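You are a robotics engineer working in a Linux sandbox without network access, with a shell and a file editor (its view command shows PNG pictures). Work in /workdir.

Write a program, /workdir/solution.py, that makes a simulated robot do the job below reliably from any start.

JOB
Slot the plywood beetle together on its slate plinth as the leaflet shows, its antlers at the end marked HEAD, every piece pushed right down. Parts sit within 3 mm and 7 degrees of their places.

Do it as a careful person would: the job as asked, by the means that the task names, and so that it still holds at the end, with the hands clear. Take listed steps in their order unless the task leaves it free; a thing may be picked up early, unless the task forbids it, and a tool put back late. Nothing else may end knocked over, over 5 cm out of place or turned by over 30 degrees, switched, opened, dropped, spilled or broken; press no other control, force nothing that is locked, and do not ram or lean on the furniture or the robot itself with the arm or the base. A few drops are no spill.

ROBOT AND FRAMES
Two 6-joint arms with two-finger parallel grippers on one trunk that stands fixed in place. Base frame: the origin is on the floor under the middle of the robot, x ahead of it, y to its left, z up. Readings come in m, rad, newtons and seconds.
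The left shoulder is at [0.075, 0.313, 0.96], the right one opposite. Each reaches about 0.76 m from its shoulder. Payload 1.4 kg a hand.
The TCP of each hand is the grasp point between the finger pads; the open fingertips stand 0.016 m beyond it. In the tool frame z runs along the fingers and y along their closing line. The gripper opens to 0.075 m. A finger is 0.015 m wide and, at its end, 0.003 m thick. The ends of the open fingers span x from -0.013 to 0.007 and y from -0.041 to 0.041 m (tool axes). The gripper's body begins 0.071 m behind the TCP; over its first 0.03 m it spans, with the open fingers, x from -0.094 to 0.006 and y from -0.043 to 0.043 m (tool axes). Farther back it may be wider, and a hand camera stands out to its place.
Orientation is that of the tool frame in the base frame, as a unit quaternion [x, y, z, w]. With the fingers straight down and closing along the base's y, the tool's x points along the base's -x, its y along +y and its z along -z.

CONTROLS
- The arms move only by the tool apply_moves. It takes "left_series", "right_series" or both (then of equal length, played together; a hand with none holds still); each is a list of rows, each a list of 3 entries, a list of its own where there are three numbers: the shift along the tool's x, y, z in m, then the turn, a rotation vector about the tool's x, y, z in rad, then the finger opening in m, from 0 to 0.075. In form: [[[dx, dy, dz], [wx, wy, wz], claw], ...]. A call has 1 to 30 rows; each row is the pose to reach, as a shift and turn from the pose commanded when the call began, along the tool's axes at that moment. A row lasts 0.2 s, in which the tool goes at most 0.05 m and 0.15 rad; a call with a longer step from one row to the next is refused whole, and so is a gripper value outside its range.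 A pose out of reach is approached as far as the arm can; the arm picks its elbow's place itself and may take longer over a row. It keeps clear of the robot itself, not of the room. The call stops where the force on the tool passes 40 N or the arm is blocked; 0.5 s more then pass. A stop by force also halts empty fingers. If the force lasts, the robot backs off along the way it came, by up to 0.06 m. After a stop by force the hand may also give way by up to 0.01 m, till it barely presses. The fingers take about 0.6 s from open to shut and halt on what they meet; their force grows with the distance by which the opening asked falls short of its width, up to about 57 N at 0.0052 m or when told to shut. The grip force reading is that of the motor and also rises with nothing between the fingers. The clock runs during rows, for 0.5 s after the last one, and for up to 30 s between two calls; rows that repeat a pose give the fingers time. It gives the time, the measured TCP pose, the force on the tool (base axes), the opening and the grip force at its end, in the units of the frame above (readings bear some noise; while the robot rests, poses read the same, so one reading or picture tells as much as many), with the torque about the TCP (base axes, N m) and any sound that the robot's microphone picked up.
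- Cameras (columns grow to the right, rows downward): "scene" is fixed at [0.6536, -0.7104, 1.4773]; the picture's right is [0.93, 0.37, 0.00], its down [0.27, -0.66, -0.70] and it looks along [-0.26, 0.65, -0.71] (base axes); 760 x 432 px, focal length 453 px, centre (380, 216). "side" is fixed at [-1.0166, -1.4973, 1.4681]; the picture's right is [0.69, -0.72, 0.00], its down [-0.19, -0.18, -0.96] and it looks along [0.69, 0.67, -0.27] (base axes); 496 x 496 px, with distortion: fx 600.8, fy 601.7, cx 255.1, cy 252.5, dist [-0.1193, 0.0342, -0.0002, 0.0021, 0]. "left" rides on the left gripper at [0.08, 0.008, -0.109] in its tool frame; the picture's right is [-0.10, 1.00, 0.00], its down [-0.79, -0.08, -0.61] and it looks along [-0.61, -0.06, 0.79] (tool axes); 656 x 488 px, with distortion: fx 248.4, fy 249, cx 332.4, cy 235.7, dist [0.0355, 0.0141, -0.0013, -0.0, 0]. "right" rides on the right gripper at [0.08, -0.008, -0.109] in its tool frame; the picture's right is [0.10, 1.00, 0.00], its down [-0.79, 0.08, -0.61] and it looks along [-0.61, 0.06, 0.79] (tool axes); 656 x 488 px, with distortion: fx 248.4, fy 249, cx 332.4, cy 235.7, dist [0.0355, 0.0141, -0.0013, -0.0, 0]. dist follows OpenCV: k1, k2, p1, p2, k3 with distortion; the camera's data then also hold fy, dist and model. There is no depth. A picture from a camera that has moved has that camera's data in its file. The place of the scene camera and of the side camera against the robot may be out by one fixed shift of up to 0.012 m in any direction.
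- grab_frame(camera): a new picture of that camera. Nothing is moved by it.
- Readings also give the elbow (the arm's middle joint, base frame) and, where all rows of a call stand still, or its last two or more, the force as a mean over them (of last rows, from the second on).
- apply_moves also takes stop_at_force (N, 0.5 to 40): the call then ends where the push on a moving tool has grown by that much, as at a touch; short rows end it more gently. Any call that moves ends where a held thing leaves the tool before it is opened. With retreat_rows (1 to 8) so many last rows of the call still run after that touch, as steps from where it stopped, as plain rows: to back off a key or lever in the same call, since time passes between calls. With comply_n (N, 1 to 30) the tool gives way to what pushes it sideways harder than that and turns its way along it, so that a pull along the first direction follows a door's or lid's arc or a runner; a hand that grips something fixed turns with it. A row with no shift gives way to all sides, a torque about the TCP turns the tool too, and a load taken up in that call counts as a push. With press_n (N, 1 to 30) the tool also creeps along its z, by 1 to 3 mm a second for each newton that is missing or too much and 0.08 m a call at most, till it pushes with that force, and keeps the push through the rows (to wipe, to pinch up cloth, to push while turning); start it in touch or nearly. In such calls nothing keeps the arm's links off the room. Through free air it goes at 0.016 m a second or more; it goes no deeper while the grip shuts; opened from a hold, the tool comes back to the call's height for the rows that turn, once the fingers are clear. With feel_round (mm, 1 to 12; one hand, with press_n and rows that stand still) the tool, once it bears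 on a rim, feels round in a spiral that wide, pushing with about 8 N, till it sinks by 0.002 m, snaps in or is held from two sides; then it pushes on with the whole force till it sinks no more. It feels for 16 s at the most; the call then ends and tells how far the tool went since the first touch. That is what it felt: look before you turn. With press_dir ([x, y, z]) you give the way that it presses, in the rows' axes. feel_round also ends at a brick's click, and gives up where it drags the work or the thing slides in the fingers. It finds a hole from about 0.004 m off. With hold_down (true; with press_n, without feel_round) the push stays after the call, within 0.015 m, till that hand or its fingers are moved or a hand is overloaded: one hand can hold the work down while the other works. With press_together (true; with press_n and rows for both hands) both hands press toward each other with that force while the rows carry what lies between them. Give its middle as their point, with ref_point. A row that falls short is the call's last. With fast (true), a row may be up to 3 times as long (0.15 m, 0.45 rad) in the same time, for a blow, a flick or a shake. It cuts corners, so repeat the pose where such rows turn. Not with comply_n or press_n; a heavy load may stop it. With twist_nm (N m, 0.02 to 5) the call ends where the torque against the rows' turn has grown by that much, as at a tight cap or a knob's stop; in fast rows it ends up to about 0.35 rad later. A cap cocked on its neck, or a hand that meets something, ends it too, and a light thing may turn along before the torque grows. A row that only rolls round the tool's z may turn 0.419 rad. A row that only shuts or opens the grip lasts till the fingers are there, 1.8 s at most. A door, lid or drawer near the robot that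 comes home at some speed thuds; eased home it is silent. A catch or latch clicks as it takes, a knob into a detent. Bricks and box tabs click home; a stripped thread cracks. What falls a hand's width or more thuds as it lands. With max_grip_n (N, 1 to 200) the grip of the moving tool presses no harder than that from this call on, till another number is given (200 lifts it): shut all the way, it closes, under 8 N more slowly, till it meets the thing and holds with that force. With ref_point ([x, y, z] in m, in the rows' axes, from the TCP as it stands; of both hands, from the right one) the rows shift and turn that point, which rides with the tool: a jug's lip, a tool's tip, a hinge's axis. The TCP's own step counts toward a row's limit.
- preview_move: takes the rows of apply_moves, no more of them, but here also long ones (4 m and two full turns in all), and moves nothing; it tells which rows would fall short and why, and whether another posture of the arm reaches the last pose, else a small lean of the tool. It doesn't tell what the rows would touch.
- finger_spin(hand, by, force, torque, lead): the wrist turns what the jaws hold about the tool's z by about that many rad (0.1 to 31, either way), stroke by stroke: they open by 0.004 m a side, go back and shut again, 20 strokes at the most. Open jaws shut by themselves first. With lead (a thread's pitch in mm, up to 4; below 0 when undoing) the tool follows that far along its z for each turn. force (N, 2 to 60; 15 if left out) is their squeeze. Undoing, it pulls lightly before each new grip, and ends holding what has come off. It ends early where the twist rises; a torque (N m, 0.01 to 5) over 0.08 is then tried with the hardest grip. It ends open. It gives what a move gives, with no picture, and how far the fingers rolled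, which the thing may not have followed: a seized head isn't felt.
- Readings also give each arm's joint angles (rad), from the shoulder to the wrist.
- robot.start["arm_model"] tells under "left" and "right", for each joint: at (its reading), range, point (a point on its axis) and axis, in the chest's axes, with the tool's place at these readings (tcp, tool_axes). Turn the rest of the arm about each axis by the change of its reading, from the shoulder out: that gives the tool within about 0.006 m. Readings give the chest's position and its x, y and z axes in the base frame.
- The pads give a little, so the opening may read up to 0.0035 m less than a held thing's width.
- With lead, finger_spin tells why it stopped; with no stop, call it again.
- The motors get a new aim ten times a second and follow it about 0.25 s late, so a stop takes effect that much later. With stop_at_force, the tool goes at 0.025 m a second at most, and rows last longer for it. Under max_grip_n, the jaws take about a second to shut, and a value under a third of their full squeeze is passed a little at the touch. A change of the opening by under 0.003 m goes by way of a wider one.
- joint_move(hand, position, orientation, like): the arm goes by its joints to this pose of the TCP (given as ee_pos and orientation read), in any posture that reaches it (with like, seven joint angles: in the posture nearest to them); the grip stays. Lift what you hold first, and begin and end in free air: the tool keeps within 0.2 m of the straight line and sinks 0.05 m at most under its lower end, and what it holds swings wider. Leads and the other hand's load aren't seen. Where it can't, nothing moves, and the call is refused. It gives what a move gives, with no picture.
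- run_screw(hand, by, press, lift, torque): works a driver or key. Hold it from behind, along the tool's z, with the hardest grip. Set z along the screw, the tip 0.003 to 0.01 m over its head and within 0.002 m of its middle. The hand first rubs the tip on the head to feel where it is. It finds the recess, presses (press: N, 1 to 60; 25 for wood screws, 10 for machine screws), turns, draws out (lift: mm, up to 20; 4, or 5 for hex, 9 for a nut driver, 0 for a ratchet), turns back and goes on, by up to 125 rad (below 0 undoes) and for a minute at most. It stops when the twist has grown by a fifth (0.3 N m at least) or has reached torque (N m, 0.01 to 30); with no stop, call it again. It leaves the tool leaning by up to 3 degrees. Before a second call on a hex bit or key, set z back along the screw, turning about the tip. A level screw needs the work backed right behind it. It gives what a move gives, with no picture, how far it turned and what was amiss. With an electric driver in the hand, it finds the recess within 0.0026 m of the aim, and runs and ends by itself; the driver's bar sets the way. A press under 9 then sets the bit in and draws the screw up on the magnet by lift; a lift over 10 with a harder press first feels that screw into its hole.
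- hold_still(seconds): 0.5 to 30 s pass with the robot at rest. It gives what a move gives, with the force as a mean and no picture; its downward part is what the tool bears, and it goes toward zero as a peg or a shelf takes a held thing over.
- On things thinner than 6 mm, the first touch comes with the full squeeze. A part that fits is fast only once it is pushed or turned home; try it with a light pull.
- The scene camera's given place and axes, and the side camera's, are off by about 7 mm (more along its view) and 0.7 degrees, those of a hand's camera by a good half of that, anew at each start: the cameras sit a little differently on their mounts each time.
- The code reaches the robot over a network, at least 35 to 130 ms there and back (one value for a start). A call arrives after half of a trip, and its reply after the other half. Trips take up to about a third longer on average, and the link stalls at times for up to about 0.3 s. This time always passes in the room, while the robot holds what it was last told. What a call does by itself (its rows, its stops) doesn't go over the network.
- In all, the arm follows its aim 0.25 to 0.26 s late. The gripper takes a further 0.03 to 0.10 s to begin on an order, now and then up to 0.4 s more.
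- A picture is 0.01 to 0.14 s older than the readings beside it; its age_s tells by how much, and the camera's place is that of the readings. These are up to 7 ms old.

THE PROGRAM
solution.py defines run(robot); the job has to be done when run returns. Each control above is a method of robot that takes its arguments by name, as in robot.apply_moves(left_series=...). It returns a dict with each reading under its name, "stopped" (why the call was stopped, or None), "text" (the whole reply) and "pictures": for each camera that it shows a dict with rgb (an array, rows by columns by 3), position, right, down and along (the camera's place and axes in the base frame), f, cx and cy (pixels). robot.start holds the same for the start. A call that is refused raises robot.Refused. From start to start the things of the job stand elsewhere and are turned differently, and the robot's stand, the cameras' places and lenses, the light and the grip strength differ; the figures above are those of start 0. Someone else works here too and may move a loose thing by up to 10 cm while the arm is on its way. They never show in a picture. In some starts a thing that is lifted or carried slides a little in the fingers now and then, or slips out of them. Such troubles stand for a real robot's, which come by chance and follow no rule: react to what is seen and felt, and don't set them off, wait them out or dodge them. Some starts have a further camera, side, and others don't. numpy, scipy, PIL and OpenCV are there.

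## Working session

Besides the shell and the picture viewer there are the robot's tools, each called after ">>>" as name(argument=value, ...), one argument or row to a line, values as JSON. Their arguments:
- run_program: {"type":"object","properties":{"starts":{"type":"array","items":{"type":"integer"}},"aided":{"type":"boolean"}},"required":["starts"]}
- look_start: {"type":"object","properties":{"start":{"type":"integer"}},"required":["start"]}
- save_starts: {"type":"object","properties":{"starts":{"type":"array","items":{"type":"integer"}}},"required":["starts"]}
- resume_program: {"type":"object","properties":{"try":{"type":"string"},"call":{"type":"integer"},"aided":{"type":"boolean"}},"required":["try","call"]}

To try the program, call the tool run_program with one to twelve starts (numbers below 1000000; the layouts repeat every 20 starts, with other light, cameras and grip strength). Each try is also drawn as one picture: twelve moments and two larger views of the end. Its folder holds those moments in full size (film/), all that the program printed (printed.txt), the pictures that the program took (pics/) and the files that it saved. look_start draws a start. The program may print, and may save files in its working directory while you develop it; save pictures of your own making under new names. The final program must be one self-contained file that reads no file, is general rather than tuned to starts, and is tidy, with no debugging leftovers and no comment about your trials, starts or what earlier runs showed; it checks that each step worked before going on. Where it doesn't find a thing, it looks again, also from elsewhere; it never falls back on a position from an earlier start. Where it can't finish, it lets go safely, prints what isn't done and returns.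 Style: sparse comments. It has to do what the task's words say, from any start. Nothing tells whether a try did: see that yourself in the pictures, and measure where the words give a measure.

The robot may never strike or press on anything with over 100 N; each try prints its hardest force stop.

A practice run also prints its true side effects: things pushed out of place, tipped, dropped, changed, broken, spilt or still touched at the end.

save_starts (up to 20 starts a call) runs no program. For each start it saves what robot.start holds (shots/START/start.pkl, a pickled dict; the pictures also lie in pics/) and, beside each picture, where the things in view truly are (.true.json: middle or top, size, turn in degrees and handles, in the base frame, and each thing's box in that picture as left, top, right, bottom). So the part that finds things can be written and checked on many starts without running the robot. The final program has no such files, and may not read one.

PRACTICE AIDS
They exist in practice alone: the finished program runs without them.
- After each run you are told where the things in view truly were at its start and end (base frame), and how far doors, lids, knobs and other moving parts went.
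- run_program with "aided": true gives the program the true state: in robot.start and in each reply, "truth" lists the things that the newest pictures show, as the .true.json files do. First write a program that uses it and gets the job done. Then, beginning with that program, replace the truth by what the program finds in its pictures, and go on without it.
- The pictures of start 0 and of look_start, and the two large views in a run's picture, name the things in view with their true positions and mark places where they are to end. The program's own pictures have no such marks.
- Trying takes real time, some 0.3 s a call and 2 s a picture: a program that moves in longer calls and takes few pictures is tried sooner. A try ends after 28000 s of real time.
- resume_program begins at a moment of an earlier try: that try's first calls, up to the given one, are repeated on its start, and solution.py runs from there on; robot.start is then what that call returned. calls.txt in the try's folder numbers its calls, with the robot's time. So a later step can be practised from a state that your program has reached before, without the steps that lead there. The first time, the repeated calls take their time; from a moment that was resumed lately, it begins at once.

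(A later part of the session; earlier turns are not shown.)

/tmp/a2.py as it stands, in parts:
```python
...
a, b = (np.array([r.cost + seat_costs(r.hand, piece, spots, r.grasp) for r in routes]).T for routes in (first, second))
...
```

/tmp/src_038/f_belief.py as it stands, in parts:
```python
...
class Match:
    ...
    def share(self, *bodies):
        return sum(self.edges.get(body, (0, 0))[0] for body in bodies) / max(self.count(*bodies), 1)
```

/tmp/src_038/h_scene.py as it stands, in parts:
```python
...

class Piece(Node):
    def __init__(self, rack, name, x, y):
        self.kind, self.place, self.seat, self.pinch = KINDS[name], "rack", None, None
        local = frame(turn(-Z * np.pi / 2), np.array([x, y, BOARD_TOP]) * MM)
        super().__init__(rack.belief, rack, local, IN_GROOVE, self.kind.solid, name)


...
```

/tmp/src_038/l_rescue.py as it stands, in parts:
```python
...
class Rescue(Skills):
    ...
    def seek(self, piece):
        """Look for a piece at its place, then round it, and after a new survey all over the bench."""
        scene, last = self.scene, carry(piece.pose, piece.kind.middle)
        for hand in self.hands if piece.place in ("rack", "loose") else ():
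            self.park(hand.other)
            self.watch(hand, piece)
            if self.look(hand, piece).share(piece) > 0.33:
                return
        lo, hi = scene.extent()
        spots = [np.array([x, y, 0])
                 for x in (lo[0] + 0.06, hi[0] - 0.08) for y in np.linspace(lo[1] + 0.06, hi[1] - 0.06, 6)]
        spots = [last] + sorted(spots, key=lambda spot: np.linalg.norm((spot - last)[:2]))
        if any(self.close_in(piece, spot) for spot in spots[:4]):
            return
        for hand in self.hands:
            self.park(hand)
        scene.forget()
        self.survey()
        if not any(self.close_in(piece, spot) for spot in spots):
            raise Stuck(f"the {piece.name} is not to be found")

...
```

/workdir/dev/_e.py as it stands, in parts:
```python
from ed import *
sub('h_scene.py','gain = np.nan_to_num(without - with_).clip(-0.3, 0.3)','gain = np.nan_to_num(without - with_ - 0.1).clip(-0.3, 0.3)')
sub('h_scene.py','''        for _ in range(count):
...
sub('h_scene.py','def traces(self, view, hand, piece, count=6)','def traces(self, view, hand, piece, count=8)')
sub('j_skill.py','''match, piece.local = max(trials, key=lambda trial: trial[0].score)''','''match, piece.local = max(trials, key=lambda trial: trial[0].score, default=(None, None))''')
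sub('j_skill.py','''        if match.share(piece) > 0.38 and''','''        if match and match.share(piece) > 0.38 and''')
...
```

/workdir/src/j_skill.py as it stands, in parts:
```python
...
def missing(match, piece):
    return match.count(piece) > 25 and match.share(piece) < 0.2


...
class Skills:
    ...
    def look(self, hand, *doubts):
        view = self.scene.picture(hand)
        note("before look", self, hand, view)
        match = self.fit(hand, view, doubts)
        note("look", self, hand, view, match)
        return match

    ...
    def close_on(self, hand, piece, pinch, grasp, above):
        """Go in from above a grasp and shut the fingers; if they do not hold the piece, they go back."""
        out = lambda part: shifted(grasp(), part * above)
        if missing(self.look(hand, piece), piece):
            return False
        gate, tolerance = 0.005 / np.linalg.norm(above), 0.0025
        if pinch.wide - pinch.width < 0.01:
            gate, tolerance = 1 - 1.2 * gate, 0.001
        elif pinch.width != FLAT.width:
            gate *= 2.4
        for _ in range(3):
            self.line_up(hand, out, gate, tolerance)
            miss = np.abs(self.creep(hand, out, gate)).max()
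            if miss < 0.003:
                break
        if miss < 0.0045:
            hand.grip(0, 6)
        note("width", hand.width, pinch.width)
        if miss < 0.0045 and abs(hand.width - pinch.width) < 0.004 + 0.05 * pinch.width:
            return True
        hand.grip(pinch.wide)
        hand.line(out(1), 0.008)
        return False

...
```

>>> run_program(
  starts=[510,511,512,513,514,515,516,517,518,519,524,520],
)

```text
start 510: the program ran to its end; ended at 937 s after 468 calls; force stops 0; side effects: none; picture: runs/038_start510/film.png
truly, at the start (base frame, m): slate plinth middle [0.47, 0.051, 0.746], turned 31.0 degrees; leg arch middle [0.385, -0.175, 0.774], turned -90.0 degrees; leg arch middle [0.455, -0.175, 0.774], turned -90.0 degrees; leg arch middle [0.525, -0.175, 0.774], turned -90.0 degrees; beetle spine middle [0.6, -0.23, 0.778], turned -90.0 degrees; antlers middle [0.605, 0.42, 0.78], turned -90.0 degrees; head piece middle [0.41, 0.42, 0.765], turned -90.0 degrees; neck shield middle [0.54, 0.42, 0.768], turned -90.0 degrees; middle rib middle [0.385, 0.3, 0.769], turned -90.0 degrees; large rib middle [0.495, 0.3, 0.774], turned -90.0 degrees; large rib middle [0.55, 0.3, 0.774], turned -90.0 degrees; large rib middle [0.605, 0.3, 0.774], turned -90.0 degrees; middle rib middle [0.44, 0.3, 0.769], turned -90.0 degrees; tail rib middle [0.475, 0.42, 0.765], turned -90.0 degrees; wing case middle [0.455, -0.31, 0.769], turned -90.0 degrees; wing case middle [0.525, -0.31, 0.769], turned -90.0 degrees
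truly, at the end (base frame, m): slate plinth middle [0.47, 0.051, 0.746], turned 31.0 degrees; leg arch middle [0.458, 0.044, 0.77], turned -59.0 degrees; leg arch middle [0.41, 0.016, 0.77], turned -59.0 degrees; leg arch middle [0.53, 0.087, 0.77], turned -59.0 degrees; beetle spine middle [0.47, 0.052, 0.803], turned 31.0 degrees; antlers middle [0.374, -0.005, 0.828], turned -59.0 degrees; head piece middle [0.398, 0.009, 0.812], turned 121.0 degrees; neck shield middle [0.422, 0.023, 0.816], turned -59.0 degrees; middle rib middle [0.446, 0.038, 0.817], turned -59.0 degrees; large rib middle [0.47, 0.052, 0.821], turned -59.0 degrees; large rib middle [0.494, 0.066, 0.821], turned -59.0 degrees; large rib middle [0.518, 0.08, 0.821], turned 121.0 degrees; middle rib middle [0.542, 0.095, 0.817], turned -59.0 degrees; tail rib middle [0.566, 0.109, 0.812], turned 121.0 degrees; wing case middle [0.508, 0.043, 0.836], turned -149.0 degrees; wing case middle [0.48, 0.09, 0.836], turned -149.0 degrees
The beetle is built, with every piece right down.

start 511: the program ran to its end; ended at 925 s after 459 calls; force stops 0; side effects: none; picture: runs/038_start511/film.png
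truly, at the start (base frame, m): slate plinth middle [0.419, 0.044, 0.746], turned 26.0 degrees; leg arch middle [0.335, -0.225, 0.774], turned -90.0 degrees; leg arch middle [0.405, -0.225, 0.774], turned -90.0 degrees; leg arch middle [0.475, -0.225, 0.774], turned -90.0 degrees; beetle spine middle [0.55, -0.28, 0.778], turned -90.0 degrees; antlers middle [0.555, 0.37, 0.78], turned -90.0 degrees; head piece middle [0.36, 0.37, 0.765], turned -90.0 degrees; neck shield middle [0.49, 0.37, 0.768], turned -90.0 degrees; middle rib middle [0.335, 0.25, 0.769], turned -90.0 degrees; large rib middle [0.445, 0.25, 0.774], turned -90.0 degrees; large rib middle [0.5, 0.25, 0.774], turned -90.0 degrees; large rib middle [0.555, 0.25, 0.774], turned -90.0 degrees; middle rib middle [0.39, 0.25, 0.769], turned -90.0 degrees; tail rib middle [0.425, 0.37, 0.765], turned -90.0 degrees; wing case middle [0.405, -0.36, 0.769], turned -90.0 degrees; wing case middle [0.475, -0.36, 0.769], turned -90.0 degrees
truly, at the end (base frame, m): slate plinth middle [0.419, 0.044, 0.746], turned 26.0 degrees; leg arch middle [0.406, 0.039, 0.77], turned -64.0 degrees; leg arch middle [0.356, 0.014, 0.77], turned -64.0 degrees; leg arch middle [0.482, 0.076, 0.77], turned -64.0 degrees; beetle spine middle [0.419, 0.045, 0.803], turned 26.0 degrees; antlers middle [0.318, -0.004, 0.828], turned -64.0 degrees; head piece middle [0.343, 0.008, 0.812], turned -64.0 degrees; neck shield middle [0.368, 0.02, 0.816], turned -64.0 degrees; middle rib middle [0.394, 0.033, 0.817], turned -64.0 degrees; large rib middle [0.418, 0.045, 0.821], turned 117.0 degrees; large rib middle [0.444, 0.057, 0.821], turned -63.0 degrees; large rib middle [0.469, 0.069, 0.821], turned -63.0 degrees; middle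 rib middle [0.494, 0.082, 0.817], turned -64.0 degrees; tail rib middle [0.519, 0.094, 0.812], turned -64.0 degrees; wing case middle [0.456, 0.033, 0.836], turned 26.0 degrees; wing case middle [0.431, 0.081, 0.836], turned 26.0 degrees
The beetle is built, with every piece right down.

start 512: the program ran to its end; ended at 1347 s after 677 calls; force stops 0; side effects: none; picture: runs/038_start512/film.png
truly, at the start (base frame, m): slate plinth middle [0.548, 0.075, 0.746], turned -99.0 degrees; leg arch middle [0.435, -0.175, 0.774], turned -90.0 degrees; leg arch middle [0.505, -0.175, 0.774], turned -90.0 degrees; leg arch middle [0.575, -0.175, 0.774], turned -90.0 degrees; beetle spine middle [0.65, -0.23, 0.778], turned -90.0 degrees; antlers middle [0.655, 0.42, 0.78], turned -90.0 degrees; head piece middle [0.46, 0.42, 0.765], turned -90.0 degrees; neck shield middle [0.59, 0.42, 0.768], turned -90.0 degrees; middle rib middle [0.435, 0.3, 0.769], turned -90.0 degrees; large rib middle [0.545, 0.3, 0.774], turned -90.0 degrees; large rib middle [0.6, 0.3, 0.774], turned -90.0 degrees; large rib middle [0.655, 0.3, 0.774], turned -90.0 degrees; middle rib middle [0.49, 0.3, 0.769], turned -90.0 degrees; tail rib middle [0.525, 0.42, 0.765], turned -90.0 degrees; wing case middle [0.505, -0.31, 0.769], turned -90.0 degrees; wing case middle [0.575, -0.31, 0.769], turned -90.0 degrees
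truly, at the end (base frame, m): slate plinth middle [0.507, 0.075, 0.746], turned -99.0 degrees; leg arch middle [0.51, 0.089, 0.77], turned -9.0 degrees; leg arch middle [0.518, 0.145, 0.77], turned -9.0 degrees; leg arch middle [0.497, 0.006, 0.77], turned 171.0 degrees; beetle spine middle [0.508, 0.076, 0.803], turned -99.0 degrees; antlers middle [0.524, 0.186, 0.828], turned 171.0 degrees; head piece middle [0.52, 0.159, 0.812], turned 171.0 degrees; neck shield middle [0.516, 0.131, 0.816], turned 171.0 degrees; middle rib middle [0.512, 0.103, 0.817], turned 171.0 degrees; large rib middle [0.508, 0.076, 0.821], turned 171.0 degrees; large rib middle [0.503, 0.048, 0.821], turned 171.0 degrees; large rib middle [0.499, 0.02, 0.821], turned 171.0 degrees; middle rib middle [0.495, -0.007, 0.817], turned 171.0 degrees; tail rib middle [0.491, -0.035, 0.812], turned 171.0 degrees; wing case middle [0.477, 0.052, 0.836], turned 81.0 degrees; wing case middle [0.53, 0.044, 0.836], turned 81.0 degrees
The beetle is built, with every piece right down.

start 513: the program ran to its end; ended at 976 s after 473 calls; force stops 0; side effects: none; picture: runs/038_start513/film.png
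truly, at the start (base frame, m): slate plinth middle [0.468, 0.078, 0.746], turned -91.0 degrees; leg arch middle [0.335, -0.175, 0.774], turned -90.0 degrees; leg arch middle [0.405, -0.175, 0.774], turned -90.0 degrees; leg arch middle [0.475, -0.175, 0.774], turned -90.0 degrees; beetle spine middle [0.55, -0.23, 0.778], turned -90.0 degrees; antlers middle [0.555, 0.42, 0.78], turned -90.0 degrees; head piece middle [0.36, 0.42, 0.765], turned -90.0 degrees; neck shield middle [0.49, 0.42, 0.768], turned -90.0 degrees; middle rib middle [0.335, 0.3, 0.769], turned -90.0 degrees; large rib middle [0.445, 0.3, 0.774], turned -90.0 degrees; large rib middle [0.5, 0.3, 0.774], turned -90.0 degrees; large rib middle [0.555, 0.3, 0.774], turned -90.0 degrees; middle rib middle [0.39, 0.3, 0.769], turned -90.0 degrees; tail rib middle [0.425, 0.42, 0.765], turned -90.0 degrees; wing case middle [0.405, -0.31, 0.769], turned -90.0 degrees; wing case middle [0.475, -0.31, 0.769], turned -90.0 degrees
truly, at the end (base frame, m): slate plinth middle [0.468, 0.078, 0.746], turned -91.0 degrees; leg arch middle [0.468, 0.093, 0.77], turned -1.0 degrees; leg arch middle [0.469, 0.149, 0.77], turned -1.0 degrees; leg arch middle [0.467, 0.009, 0.77], turned 179.0 degrees; beetle spine middle [0.468, 0.079, 0.803], turned -91.0 degrees; antlers middle [0.469, 0.191, 0.828], turned -1.0 degrees; head piece middle [0.469, 0.163, 0.812], turned 179.0 degrees; neck shield middle [0.469, 0.135, 0.816], turned 179.0 degrees; middle rib middle [0.468, 0.107, 0.817], turned 179.0 degrees; large rib middle [0.468, 0.079, 0.821], turned -180.0 degrees; large rib middle [0.467, 0.051, 0.821], turned -179.0 degrees; large rib middle [0.467, 0.023, 0.821], turned 180.0 degrees; middle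 rib middle [0.466, -0.005, 0.817], turned 179.0 degrees; tail rib middle [0.466, -0.033, 0.812], turned 179.0 degrees; wing case middle [0.44, 0.051, 0.836], turned -90.0 degrees; wing case middle [0.495, 0.051, 0.836], turned 89.0 degrees
The beetle is built, with every piece right down.

start 514: the program ran to its end; ended at 968 s after 478 calls; force stops 0; side effects: none; picture: runs/038_start514/film.png
truly, at the start (base frame, m): slate plinth middle [0.392, 0.005, 0.746], turned -93.0 degrees; leg arch middle [0.285, -0.225, 0.774], turned -90.0 degrees; leg arch middle [0.355, -0.225, 0.774], turned -90.0 degrees; leg arch middle [0.425, -0.225, 0.774], turned -90.0 degrees; beetle spine middle [0.5, -0.28, 0.778], turned -90.0 degrees; antlers middle [0.505, 0.37, 0.78], turned -90.0 degrees; head piece middle [0.31, 0.37, 0.765], turned -90.0 degrees; neck shield middle [0.44, 0.37, 0.768], turned -90.0 degrees; middle rib middle [0.285, 0.25, 0.769], turned -90.0 degrees; large rib middle [0.395, 0.25, 0.774], turned -90.0 degrees; large rib middle [0.45, 0.25, 0.774], turned -90.0 degrees; large rib middle [0.505, 0.25, 0.774], turned -90.0 degrees; middle rib middle [0.34, 0.25, 0.769], turned -90.0 degrees; tail rib middle [0.375, 0.37, 0.765], turned -90.0 degrees; wing case middle [0.355, -0.36, 0.769], turned -90.0 degrees; wing case middle [0.425, -0.36, 0.769], turned -90.0 degrees
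truly, at the end (base frame, m): slate plinth middle [0.392, 0.005, 0.746], turned -93.0 degrees; leg arch middle [0.392, 0.02, 0.77], turned 177.0 degrees; leg arch middle [0.395, 0.075, 0.77], turned 177.0 degrees; leg arch middle [0.389, -0.064, 0.77], turned 177.0 degrees; beetle spine middle [0.392, 0.006, 0.803], turned -93.0 degrees; antlers middle [0.397, 0.117, 0.828], turned 177.0 degrees; head piece middle [0.396, 0.089, 0.812], turned 177.0 degrees; neck shield middle [0.395, 0.062, 0.816], turned -3.0 degrees; middle rib middle [0.393, 0.034, 0.817], turned 177.0 degrees; large rib middle [0.392, 0.006, 0.821], turned 178.0 degrees; large rib middle [0.39, -0.022, 0.821], turned -2.0 degrees; large rib middle [0.389, -0.05, 0.821], turned -2.0 degrees; middle rib middle [0.388, -0.078, 0.817], turned -3.0 degrees; tail rib middle [0.386, -0.106, 0.812], turned -8.0 degrees; wing case middle [0.363, -0.021, 0.836], turned 87.0 degrees; wing case middle [0.418, -0.023, 0.836], turned 88.0 degrees
The beetle is built, with every piece right down.

start 515: the program ran to its end; ended at 1153 s after 563 calls; force stops 0; side effects: none; picture: runs/038_start515/film.png
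truly, at the start (base frame, m): slate plinth middle [0.426, 0.015, 0.746], turned -88.0 degrees; leg arch middle [0.335, -0.225, 0.774], turned -90.0 degrees; leg arch middle [0.405, -0.225, 0.774], turned -90.0 degrees; leg arch middle [0.475, -0.225, 0.774], turned -90.0 degrees; beetle spine middle [0.55, -0.28, 0.778], turned -90.0 degrees; antlers middle [0.555, 0.37, 0.78], turned -90.0 degrees; head piece middle [0.36, 0.37, 0.765], turned -90.0 degrees; neck shield middle [0.49, 0.37, 0.768], turned -90.0 degrees; middle rib middle [0.335, 0.25, 0.769], turned -90.0 degrees; large rib middle [0.445, 0.25, 0.774], turned -90.0 degrees; large rib middle [0.5, 0.25, 0.774], turned -90.0 degrees; large rib middle [0.555, 0.25, 0.774], turned -90.0 degrees; middle rib middle [0.39, 0.25, 0.769], turned -90.0 degrees; tail rib middle [0.425, 0.37, 0.765], turned -90.0 degrees; wing case middle [0.405, -0.36, 0.769], turned -90.0 degrees; wing case middle [0.475, -0.36, 0.769], turned -90.0 degrees
truly, at the end (base frame, m): slate plinth middle [0.426, 0.015, 0.746], turned -88.0 degrees; leg arch middle [0.425, 0.029, 0.77], turned 2.0 degrees; leg arch middle [0.423, 0.085, 0.77], turned -178.0 degrees; leg arch middle [0.429, -0.055, 0.77], turned -178.0 degrees; beetle spine middle [0.426, 0.015, 0.804], turned -88.0 degrees; antlers middle [0.422, 0.127, 0.828], turned 5.0 degrees; head piece middle [0.423, 0.099, 0.812], turned 2.0 degrees; neck shield middle [0.424, 0.071, 0.816], turned 2.0 degrees; middle rib middle [0.425, 0.043, 0.817], turned 2.0 degrees; large rib middle [0.426, 0.015, 0.822], turned 3.0 degrees; large rib middle [0.427, -0.013, 0.822], turned 3.0 degrees; large rib middle [0.428, -0.041, 0.822], turned 3.0 degrees; middle rib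 middle [0.429, -0.069, 0.817], turned 1.0 degrees; tail rib middle [0.43, -0.097, 0.813], turned 2.0 degrees; wing case middle [0.4, -0.014, 0.837], turned 92.0 degrees; wing case middle [0.454, -0.012, 0.837], turned 92.0 degrees
The beetle is built, with every piece right down.

start 516: the program ran to its end; ended at 1109 s after 543 calls; force stops 0; side effects: none; picture: runs/038_start516/film.png
truly, at the start (base frame, m): slate plinth middle [0.478, -0.094, 0.746], turned -178.0 degrees; leg arch middle [0.385, -0.275, 0.774], turned -90.0 degrees; leg arch middle [0.455, -0.275, 0.774], turned -90.0 degrees; leg arch middle [0.525, -0.275, 0.774], turned -90.0 degrees; beetle spine middle [0.6, -0.33, 0.778], turned -90.0 degrees; antlers middle [0.605, 0.32, 0.78], turned -90.0 degrees; head piece middle [0.41, 0.32, 0.765], turned -90.0 degrees; neck shield middle [0.54, 0.32, 0.768], turned -90.0 degrees; middle rib middle [0.385, 0.2, 0.769], turned -90.0 degrees; large rib middle [0.495, 0.2, 0.774], turned -90.0 degrees; large rib middle [0.55, 0.2, 0.774], turned -90.0 degrees; large rib middle [0.605, 0.2, 0.774], turned -90.0 degrees; middle rib middle [0.44, 0.2, 0.769], turned -90.0 degrees; tail rib middle [0.475, 0.32, 0.765], turned -90.0 degrees; wing case middle [0.455, -0.41, 0.769], turned -90.0 degrees; wing case middle [0.525, -0.41, 0.769], turned -90.0 degrees
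truly, at the end (base frame, m): slate plinth middle [0.445, -0.092, 0.746], turned -178.0 degrees; leg arch middle [0.459, -0.091, 0.77], turned 92.0 degrees; leg arch middle [0.515, -0.089, 0.77], turned 92.0 degrees; leg arch middle [0.375, -0.095, 0.77], turned 92.0 degrees; beetle spine middle [0.445, -0.092, 0.803], turned -178.0 degrees; antlers middle [0.557, -0.088, 0.828], turned -88.0 degrees; head piece middle [0.529, -0.089, 0.812], turned -88.0 degrees; neck shield middle [0.501, -0.09, 0.816], turned 92.0 degrees; middle rib middle [0.473, -0.091, 0.817], turned -88.0 degrees; large rib middle [0.445, -0.092, 0.821], turned -88.0 degrees; large rib middle [0.417, -0.093, 0.821], turned -88.0 degrees; large rib middle [0.389, -0.094, 0.821], turned -88.0 degrees; middle rib middle [0.362, -0.095, 0.817], turned -88.0 degrees; tail rib middle [0.334, -0.096, 0.812], turned 92.0 degrees; wing case middle [0.416, -0.066, 0.836], turned 3.0 degrees; wing case middle [0.418, -0.12, 0.836], turned 2.0 degrees
The beetle is built, with every piece right down.

start 517: the program ran to its end; ended at 939 s after 448 calls; force stops 0; side effects: none; picture: runs/038_start517/film.png
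truly, at the start (base frame, m): slate plinth middle [0.467, 0.003, 0.746], turned -177.0 degrees; leg arch middle [0.385, -0.275, 0.774], turned -90.0 degrees; leg arch middle [0.455, -0.275, 0.774], turned -90.0 degrees; leg arch middle [0.525, -0.275, 0.774], turned -90.0 degrees; beetle spine middle [0.6, -0.33, 0.778], turned -90.0 degrees; antlers middle [0.605, 0.32, 0.78], turned -90.0 degrees; head piece middle [0.41, 0.32, 0.765], turned -90.0 degrees; neck shield middle [0.54, 0.32, 0.768], turned -90.0 degrees; middle rib middle [0.385, 0.2, 0.769], turned -90.0 degrees; large rib middle [0.495, 0.2, 0.774], turned -90.0 degrees; large rib middle [0.55, 0.2, 0.774], turned -90.0 degrees; large rib middle [0.605, 0.2, 0.774], turned -90.0 degrees; middle rib middle [0.44, 0.2, 0.769], turned -90.0 degrees; tail rib middle [0.475, 0.32, 0.765], turned -90.0 degrees; wing case middle [0.455, -0.41, 0.769], turned -90.0 degrees; wing case middle [0.525, -0.41, 0.769], turned -90.0 degrees
truly, at the end (base frame, m): slate plinth middle [0.435, 0.003, 0.746], turned -177.0 degrees; leg arch middle [0.449, 0.004, 0.77], turned 93.0 degrees; leg arch middle [0.505, 0.007, 0.77], turned -87.0 degrees; leg arch middle [0.365, 0.0, 0.77], turned 93.0 degrees; beetle spine middle [0.436, 0.003, 0.803], turned -177.0 degrees; antlers middle [0.605, 0.32, 0.78], turned -90.0 degrees; head piece middle [0.41, 0.32, 0.765], turned -90.0 degrees; neck shield middle [0.492, 0.006, 0.816], turned 93.0 degrees; middle rib middle [0.464, 0.005, 0.817], turned -88.0 degrees; large rib middle [0.436, 0.003, 0.821], turned 93.0 degrees; large rib middle [0.407, 0.002, 0.821], turned 93.0 degrees; large rib middle [0.38, 0.001, 0.821], turned 93.0 degrees; middle rib middle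 [0.352, 0.0, 0.817], turned 93.0 degrees; tail rib middle [0.475, 0.32, 0.765], turned -90.0 degrees; wing case middle [0.455, -0.41, 0.769], turned -90.0 degrees; wing case middle [0.525, -0.41, 0.769], turned -90.0 degrees
Stopped: the tail rib does not go in. Not done: tail rib, antlers, head piece, wing case, wing case, name plate.

start 518: the program ran to its end; ended at 1003 s after 490 calls; force stops 0; side effects: none; picture: runs/038_start518/film.png
truly, at the start (base frame, m): slate plinth middle [0.39, 0.008, 0.746], turned -93.0 degrees; leg arch middle [0.335, -0.225, 0.774], turned -90.0 degrees; leg arch middle [0.405, -0.225, 0.774], turned -90.0 degrees; leg arch middle [0.475, -0.225, 0.774], turned -90.0 degrees; beetle spine middle [0.55, -0.28, 0.778], turned -90.0 degrees; antlers middle [0.555, 0.37, 0.78], turned -90.0 degrees; head piece middle [0.36, 0.37, 0.765], turned -90.0 degrees; neck shield middle [0.49, 0.37, 0.768], turned -90.0 degrees; middle rib middle [0.335, 0.25, 0.769], turned -90.0 degrees; large rib middle [0.445, 0.25, 0.774], turned -90.0 degrees; large rib middle [0.5, 0.25, 0.774], turned -90.0 degrees; large rib middle [0.555, 0.25, 0.774], turned -90.0 degrees; middle rib middle [0.39, 0.25, 0.769], turned -90.0 degrees; tail rib middle [0.425, 0.37, 0.765], turned -90.0 degrees; wing case middle [0.405, -0.36, 0.769], turned -90.0 degrees; wing case middle [0.475, -0.36, 0.769], turned -90.0 degrees
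truly, at the end (base frame, m): slate plinth middle [0.39, 0.008, 0.746], turned -93.0 degrees; leg arch middle [0.391, 0.022, 0.77], turned 177.0 degrees; leg arch middle [0.394, 0.078, 0.77], turned 177.0 degrees; leg arch middle [0.387, -0.062, 0.77], turned 177.0 degrees; beetle spine middle [0.39, 0.008, 0.803], turned -93.0 degrees; antlers middle [0.396, 0.12, 0.828], turned -2.0 degrees; head piece middle [0.395, 0.092, 0.812], turned 177.0 degrees; neck shield middle [0.393, 0.064, 0.816], turned 177.0 degrees; middle rib middle [0.392, 0.036, 0.817], turned -3.0 degrees; large rib middle [0.39, 0.008, 0.821], turned -3.0 degrees; large rib middle [0.389, -0.02, 0.821], turned 177.0 degrees; large rib middle [0.387, -0.047, 0.821], turned -3.0 degrees; middle rib middle [0.386, -0.076, 0.817], turned 177.0 degrees; tail rib middle [0.384, -0.104, 0.812], turned 172.0 degrees; wing case middle [0.362, -0.018, 0.836], turned 86.0 degrees; wing case middle [0.416, -0.021, 0.836], turned 87.0 degrees
The beetle is built, with every piece right down.

start 519: the program ran to its end; ended at 1105 s after 554 calls; force stops 0; side effects: none; picture: runs/038_start519/film.png
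truly, at the start (base frame, m): slate plinth middle [0.522, 0.07, 0.746], turned -165.0 degrees; leg arch middle [0.435, -0.225, 0.774], turned -90.0 degrees; leg arch middle [0.505, -0.225, 0.774], turned -90.0 degrees; leg arch middle [0.575, -0.225, 0.774], turned -90.0 degrees; beetle spine middle [0.65, -0.28, 0.778], turned -90.0 degrees; antlers middle [0.655, 0.37, 0.78], turned -90.0 degrees; head piece middle [0.46, 0.37, 0.765], turned -90.0 degrees; neck shield middle [0.59, 0.37, 0.768], turned -90.0 degrees; middle rib middle [0.435, 0.25, 0.769], turned -90.0 degrees; large rib middle [0.545, 0.25, 0.774], turned -90.0 degrees; large rib middle [0.6, 0.25, 0.774], turned -90.0 degrees; large rib middle [0.655, 0.25, 0.774], turned -90.0 degrees; middle rib middle [0.49, 0.25, 0.769], turned -90.0 degrees; tail rib middle [0.525, 0.37, 0.765], turned -90.0 degrees; wing case middle [0.505, -0.36, 0.769], turned -90.0 degrees; wing case middle [0.575, -0.36, 0.769], turned -90.0 degrees
truly, at the end (base frame, m): slate plinth middle [0.483, 0.07, 0.746], turned -165.0 degrees; leg arch middle [0.496, 0.073, 0.77], turned -75.0 degrees; leg arch middle [0.55, 0.087, 0.77], turned -75.0 degrees; leg arch middle [0.415, 0.052, 0.77], turned 105.0 degrees; beetle spine middle [0.483, 0.069, 0.803], turned -165.0 degrees; antlers middle [0.591, 0.098, 0.828], turned -76.0 degrees; head piece middle [0.564, 0.09, 0.812], turned 105.0 degrees; neck shield middle [0.537, 0.084, 0.816], turned 104.0 degrees; middle rib middle [0.51, 0.076, 0.817], turned -76.0 degrees; large rib middle [0.483, 0.069, 0.821], turned 105.0 degrees; large rib middle [0.456, 0.062, 0.821], turned 105.0 degrees; large rib middle [0.428, 0.055, 0.821], turned -75.0 degrees; middle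 rib middle [0.402, 0.048, 0.817], turned 104.0 degrees; tail rib middle [0.375, 0.042, 0.812], turned 105.0 degrees; wing case middle [0.449, 0.088, 0.836], turned 15.0 degrees; wing case middle [0.462, 0.036, 0.836], turned 15.0 degrees
The beetle is built, with every piece right down.

start 524: the program ran to its end; ended at 930 s after 458 calls; force stops 0; side effects: none; picture: runs/038_start524/film.png
truly, at the start (base frame, m): slate plinth middle [0.319, 0.029, 0.746], turned 70.0 degrees; leg arch middle [0.235, -0.225, 0.774], turned -90.0 degrees; leg arch middle [0.305, -0.225, 0.774], turned -90.0 degrees; leg arch middle [0.375, -0.225, 0.774], turned -90.0 degrees; beetle spine middle [0.45, -0.28, 0.778], turned -90.0 degrees; antlers middle [0.455, 0.37, 0.78], turned -90.0 degrees; head piece middle [0.26, 0.37, 0.765], turned -90.0 degrees; neck shield middle [0.39, 0.37, 0.768], turned -90.0 degrees; middle rib middle [0.235, 0.25, 0.769], turned -90.0 degrees; large rib middle [0.345, 0.25, 0.774], turned -90.0 degrees; large rib middle [0.4, 0.25, 0.774], turned -90.0 degrees; large rib middle [0.455, 0.25, 0.774], turned -90.0 degrees; middle rib middle [0.29, 0.25, 0.769], turned -90.0 degrees; tail rib middle [0.325, 0.37, 0.765], turned -90.0 degrees; wing case middle [0.305, -0.36, 0.769], turned -90.0 degrees; wing case middle [0.375, -0.36, 0.769], turned -90.0 degrees
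truly, at the end (base frame, m): slate plinth middle [0.319, 0.029, 0.746], turned 70.0 degrees; leg arch middle [0.314, 0.016, 0.77], turned -20.0 degrees; leg arch middle [0.295, -0.037, 0.77], turned -20.0 degrees; leg arch middle [0.343, 0.094, 0.77], turned -20.0 degrees; beetle spine middle [0.318, 0.029, 0.803], turned 70.0 degrees; antlers middle [0.28, -0.076, 0.828], turned -20.0 degrees; head piece middle [0.289, -0.05, 0.812], turned 160.0 degrees; neck shield middle [0.299, -0.023, 0.816], turned -20.0 degrees; middle rib middle [0.309, 0.003, 0.817], turned -20.0 degrees; large rib middle [0.318, 0.029, 0.821], turned -20.0 degrees; large rib middle [0.328, 0.055, 0.821], turned -20.0 degrees; large rib middle [0.338, 0.081, 0.821], turned -20.0 degrees; middle rib middle [0.348, 0.108, 0.817], turned -20.0 degrees; tail rib middle [0.357, 0.134, 0.812], turned -20.0 degrees; wing case middle [0.353, 0.046, 0.836], turned 69.0 degrees; wing case middle [0.303, 0.064, 0.836], turned 69.0 degrees
The beetle is built, with every piece right down.

start 520: the program ran to its end; ended at 1125 s after 547 calls; force stops 0; side effects: none; picture: runs/038_start520/film.png
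truly, at the start (base frame, m): slate plinth middle [0.522, 0.025, 0.746], turned -163.0 degrees; leg arch middle [0.435, -0.225, 0.774], turned -90.0 degrees; leg arch middle [0.505, -0.225, 0.774], turned -90.0 degrees; leg arch middle [0.575, -0.225, 0.774], turned -90.0 degrees; beetle spine middle [0.65, -0.28, 0.778], turned -90.0 degrees; antlers middle [0.655, 0.37, 0.78], turned -90.0 degrees; head piece middle [0.46, 0.37, 0.765], turned -90.0 degrees; neck shield middle [0.59, 0.37, 0.768], turned -90.0 degrees; middle rib middle [0.435, 0.25, 0.769], turned -90.0 degrees; large rib middle [0.545, 0.25, 0.774], turned -90.0 degrees; large rib middle [0.6, 0.25, 0.774], turned -90.0 degrees; large rib middle [0.655, 0.25, 0.774], turned -90.0 degrees; middle rib middle [0.49, 0.25, 0.769], turned -90.0 degrees; tail rib middle [0.525, 0.37, 0.765], turned -90.0 degrees; wing case middle [0.505, -0.36, 0.769], turned -90.0 degrees; wing case middle [0.575, -0.36, 0.769], turned -90.0 degrees
truly, at the end (base frame, m): slate plinth middle [0.484, 0.025, 0.746], turned -163.0 degrees; leg arch middle [0.498, 0.03, 0.77], turned -73.0 degrees; leg arch middle [0.551, 0.046, 0.77], turned -73.0 degrees; leg arch middle [0.417, 0.005, 0.77], turned 107.0 degrees; beetle spine middle [0.485, 0.026, 0.803], turned -163.0 degrees; antlers middle [0.591, 0.059, 0.828], turned -73.0 degrees; head piece middle [0.565, 0.051, 0.812], turned 107.0 degrees; neck shield middle [0.538, 0.042, 0.816], turned 108.0 degrees; middle rib middle [0.511, 0.034, 0.817], turned -73.0 degrees; large rib middle [0.485, 0.026, 0.821], turned -73.0 degrees; large rib middle [0.458, 0.017, 0.821], turned -72.0 degrees; large rib middle [0.431, 0.009, 0.821], turned -73.0 degrees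; middle rib middle [0.405, 0.001, 0.817], turned -73.0 degrees; tail rib middle [0.378, -0.008, 0.812], turned -72.0 degrees; wing case middle [0.45, 0.043, 0.836], turned 17.0 degrees; wing case middle [0.466, -0.009, 0.836], turned 18.0 degrees
The beetle is built, with every piece right down.
```

```bash
cd /workdir; tail -n 75 runs/038_start517/calls.txt | awk '{printf "%s:%s:%s  ",$1,$2,substr($4,1,5)}'; echo; python - <<'EOF'
import glob,cv2,numpy as np
fs=sorted(glob.glob('/workdir/runs/038_start517/pics/*.png'))[-30:]
ims=[]
for f in fs:
    im=cv2.imread(f);im=cv2.resize(im[:330],(328,165),interpolation=cv2.INTER_AREA);im=(255*(im/255)**.7).astype(np.uint8);cv2.putText(im,f.split('/')[-1][:-4],(3,14),0,.5,(0,255,255),1);ims.append(im)
cv2.imwrite('/workdir/pics/a.png',np.vstack([np.hstack(ims[i:i+6]) for i in range(0,30,6)]))
EOF
```

```text
374:723.3:hold_  375:723.4:grab_  376:730.5:apply  377:731.5:hold_  378:731.6:grab_  379:736.9:apply  380:743.7:apply  381:745.4:apply  382:746.5:hold_  383:746.5:grab_  384:753.9:apply  385:755.5:apply  386:761.5:apply  387:762.5:hold_  388:762.5:grab_  389:769.6:apply  390:770.7:hold_  391:770.8:grab_  392:778.1:apply  393:779.2:hold_  394:779.2:grab_  395:786.3:apply  396:787.4:hold_  397:787.4:grab_  398:792.7:apply  399:799.5:apply  400:801.2:apply  401:802.3:hold_  402:802.3:grab_  403:809.7:apply  404:811.2:apply  405:817.2:apply  406:818.2:hold_  407:818.3:grab_  408:825.5:apply  409:826.6:hold_  410:826.6:grab_  411:834.1:apply  412:835.1:hold_  413:835.2:grab_  414:842.2:apply  415:843.2:hold_  416:843.3:grab_  417:850.6:apply  418:851.6:hold_  419:851.7:grab_  420:858.8:apply  421:859.9:hold_  422:859.9:grab_  423:867.7:apply  424:868.7:hold_  425:868.8:grab_  426:875.8:apply  427:876.9:hold_  428:876.9:grab_  429:882.0:apply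  430:888.8:apply  431:890.5:apply  432:891.6:hold_  433:891.6:grab_  434:898.7:apply  435:900.2:apply  436:906.2:apply  437:907.3:hold_  438:907.3:grab_  439:914.3:apply  440:915.3:hold_  441:915.4:grab_  442:920.5:apply  443:927.3:apply  444:929.0:apply  445:930.1:hold_  446:930.1:grab_  447:937.0:apply  448:938.5:apply  
```

View /workdir/pics/a.png

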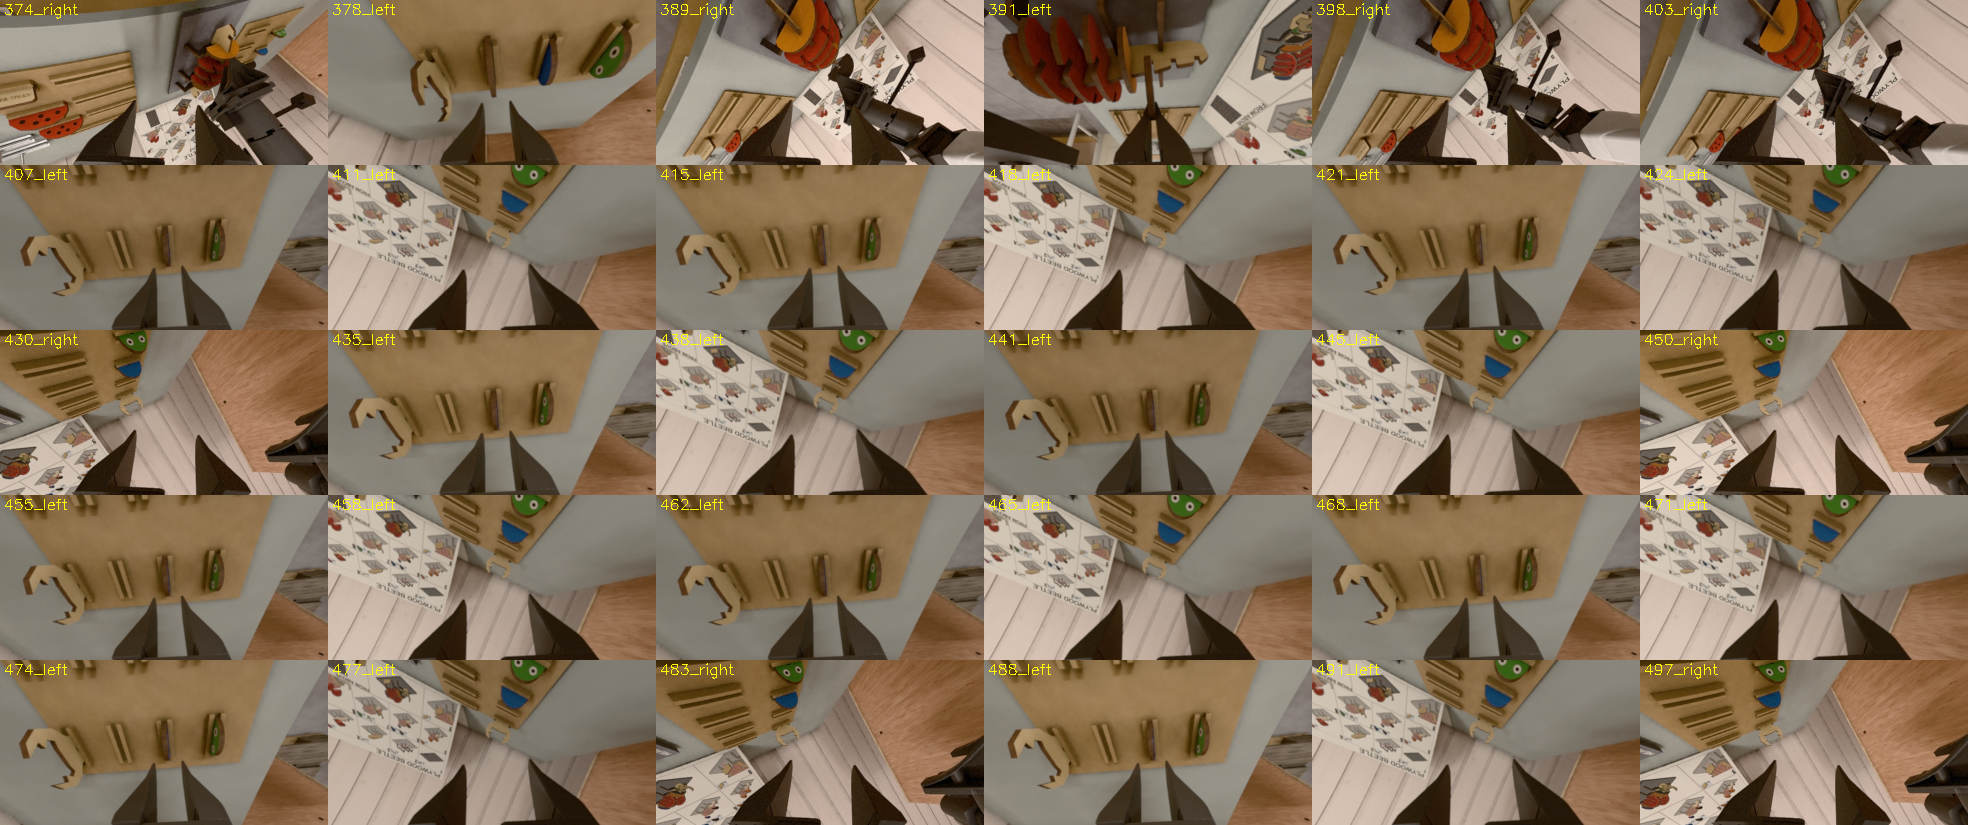

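```bash
cd /workdir; cat > /tmp/e6.py <<'EOF'
import sys
sys.path.insert(0,'dev'); from ed import *
sub('h_scene.py','''class Piece(Node):
''','''class Piece(Node):
    sighted = False

''')
sub('j_skill.py','''        if missing(self.look(hand, piece), piece):
            return False
        gate,''','''        # Edge on, a piece shows poorly; a view of its face just before counts for more.
        sighted, piece.sighted = piece.sighted, False
        if missing(self.look(hand, piece), piece) and not sighted:
            return False
        gate,''')
sub('l_rescue.py','''            if self.look(hand, piece).share(piece) > 0.33:
                return
''','''            piece.sighted = self.look(hand, piece).share(piece) > 0.33
            if piece.sighted:
                return
''')
EOF
python /tmp/e6.py; cat > dev/plate.py <<'EOF'
import sys,glob,json,cv2,numpy as np,os
ims=[]
for d in sorted(glob.glob('/workdir/runs/'+sys.argv[1]+'_*')):
    fs=sorted(glob.glob(d+'/pics/*.png'))
    k=int(sys.argv[2]) if len(sys.argv)>2 else -3
    im=cv2.imread(fs[k])[:330];im=(255*(im/255)**.65).astype(np.uint8)
    cv2.putText(im,d[-3:]+' '+os.path.basename(fs[k])[:-4],(3,18),0,.6,(0,255,255),2);ims.append(im)
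while len(ims)%3: ims.append(ims[0]*0)
cv2.imwrite('/workdir/pics/a.png',np.vstack([np.hstack(ims[i:i+3]) for i in range(0,len(ims),3)]))
EOF
python dev/plate.py 038
```

```text
(no output)
```

View /workdir/pics/a.png

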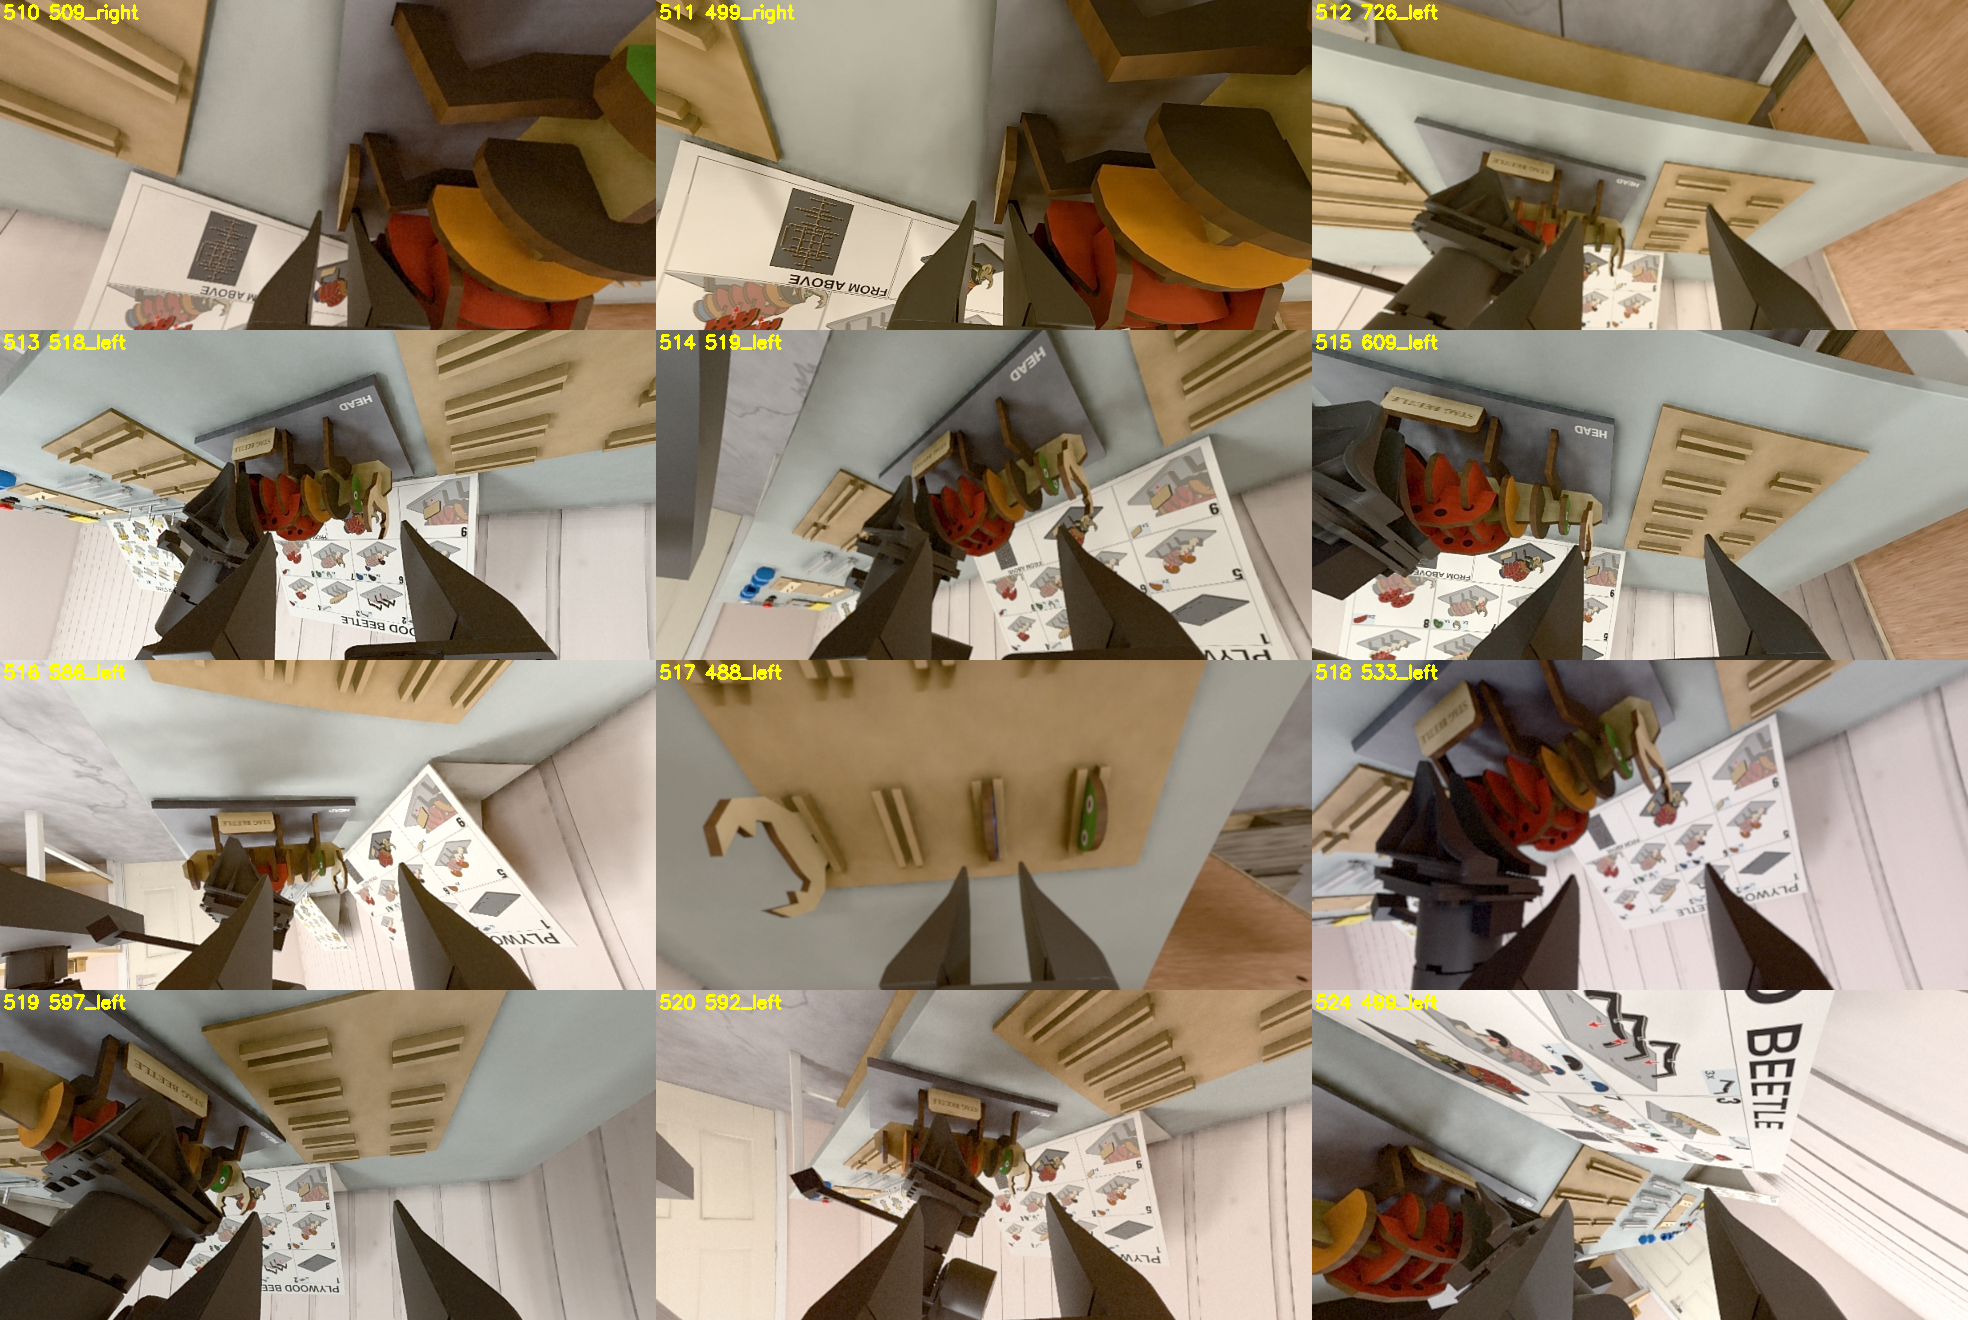

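```bash
cd /workdir; cat > dev/seq.py <<'EOF'
import sys,glob,cv2,numpy as np,os
fs=sorted(glob.glob('/workdir/runs/'+sys.argv[1]+'/pics/*.png'))[10:]
ims=[]
for f in fs:
    im=cv2.imread(f);im=cv2.resize(im[:300],(180,82),interpolation=cv2.INTER_AREA);im=(255*(im/255)**.7).astype(np.uint8);cv2.putText(im,os.path.basename(f)[:5],(2,11),0,.4,(0,255,255),1);ims.append(im)
while len(ims)%11: ims.append(ims[0]*0)
cv2.imwrite('/workdir/pics/'+sys.argv[2]+'.png',np.vstack([np.hstack(ims[i:i+11]) for i in range(0,len(ims),11)]))
EOF
python dev/seq.py 038_start515 a; python dev/seq.py 038_start512 b; python - <<'EOF'
import cv2,numpy as np
a,b=(cv2.imread('/workdir/pics/%s.png'%k) for k in 'ab');cv2.imwrite('/workdir/pics/a.png',np.vstack([a,a[:12]*0+255,b]))
EOF
```

```text
(no output)
```

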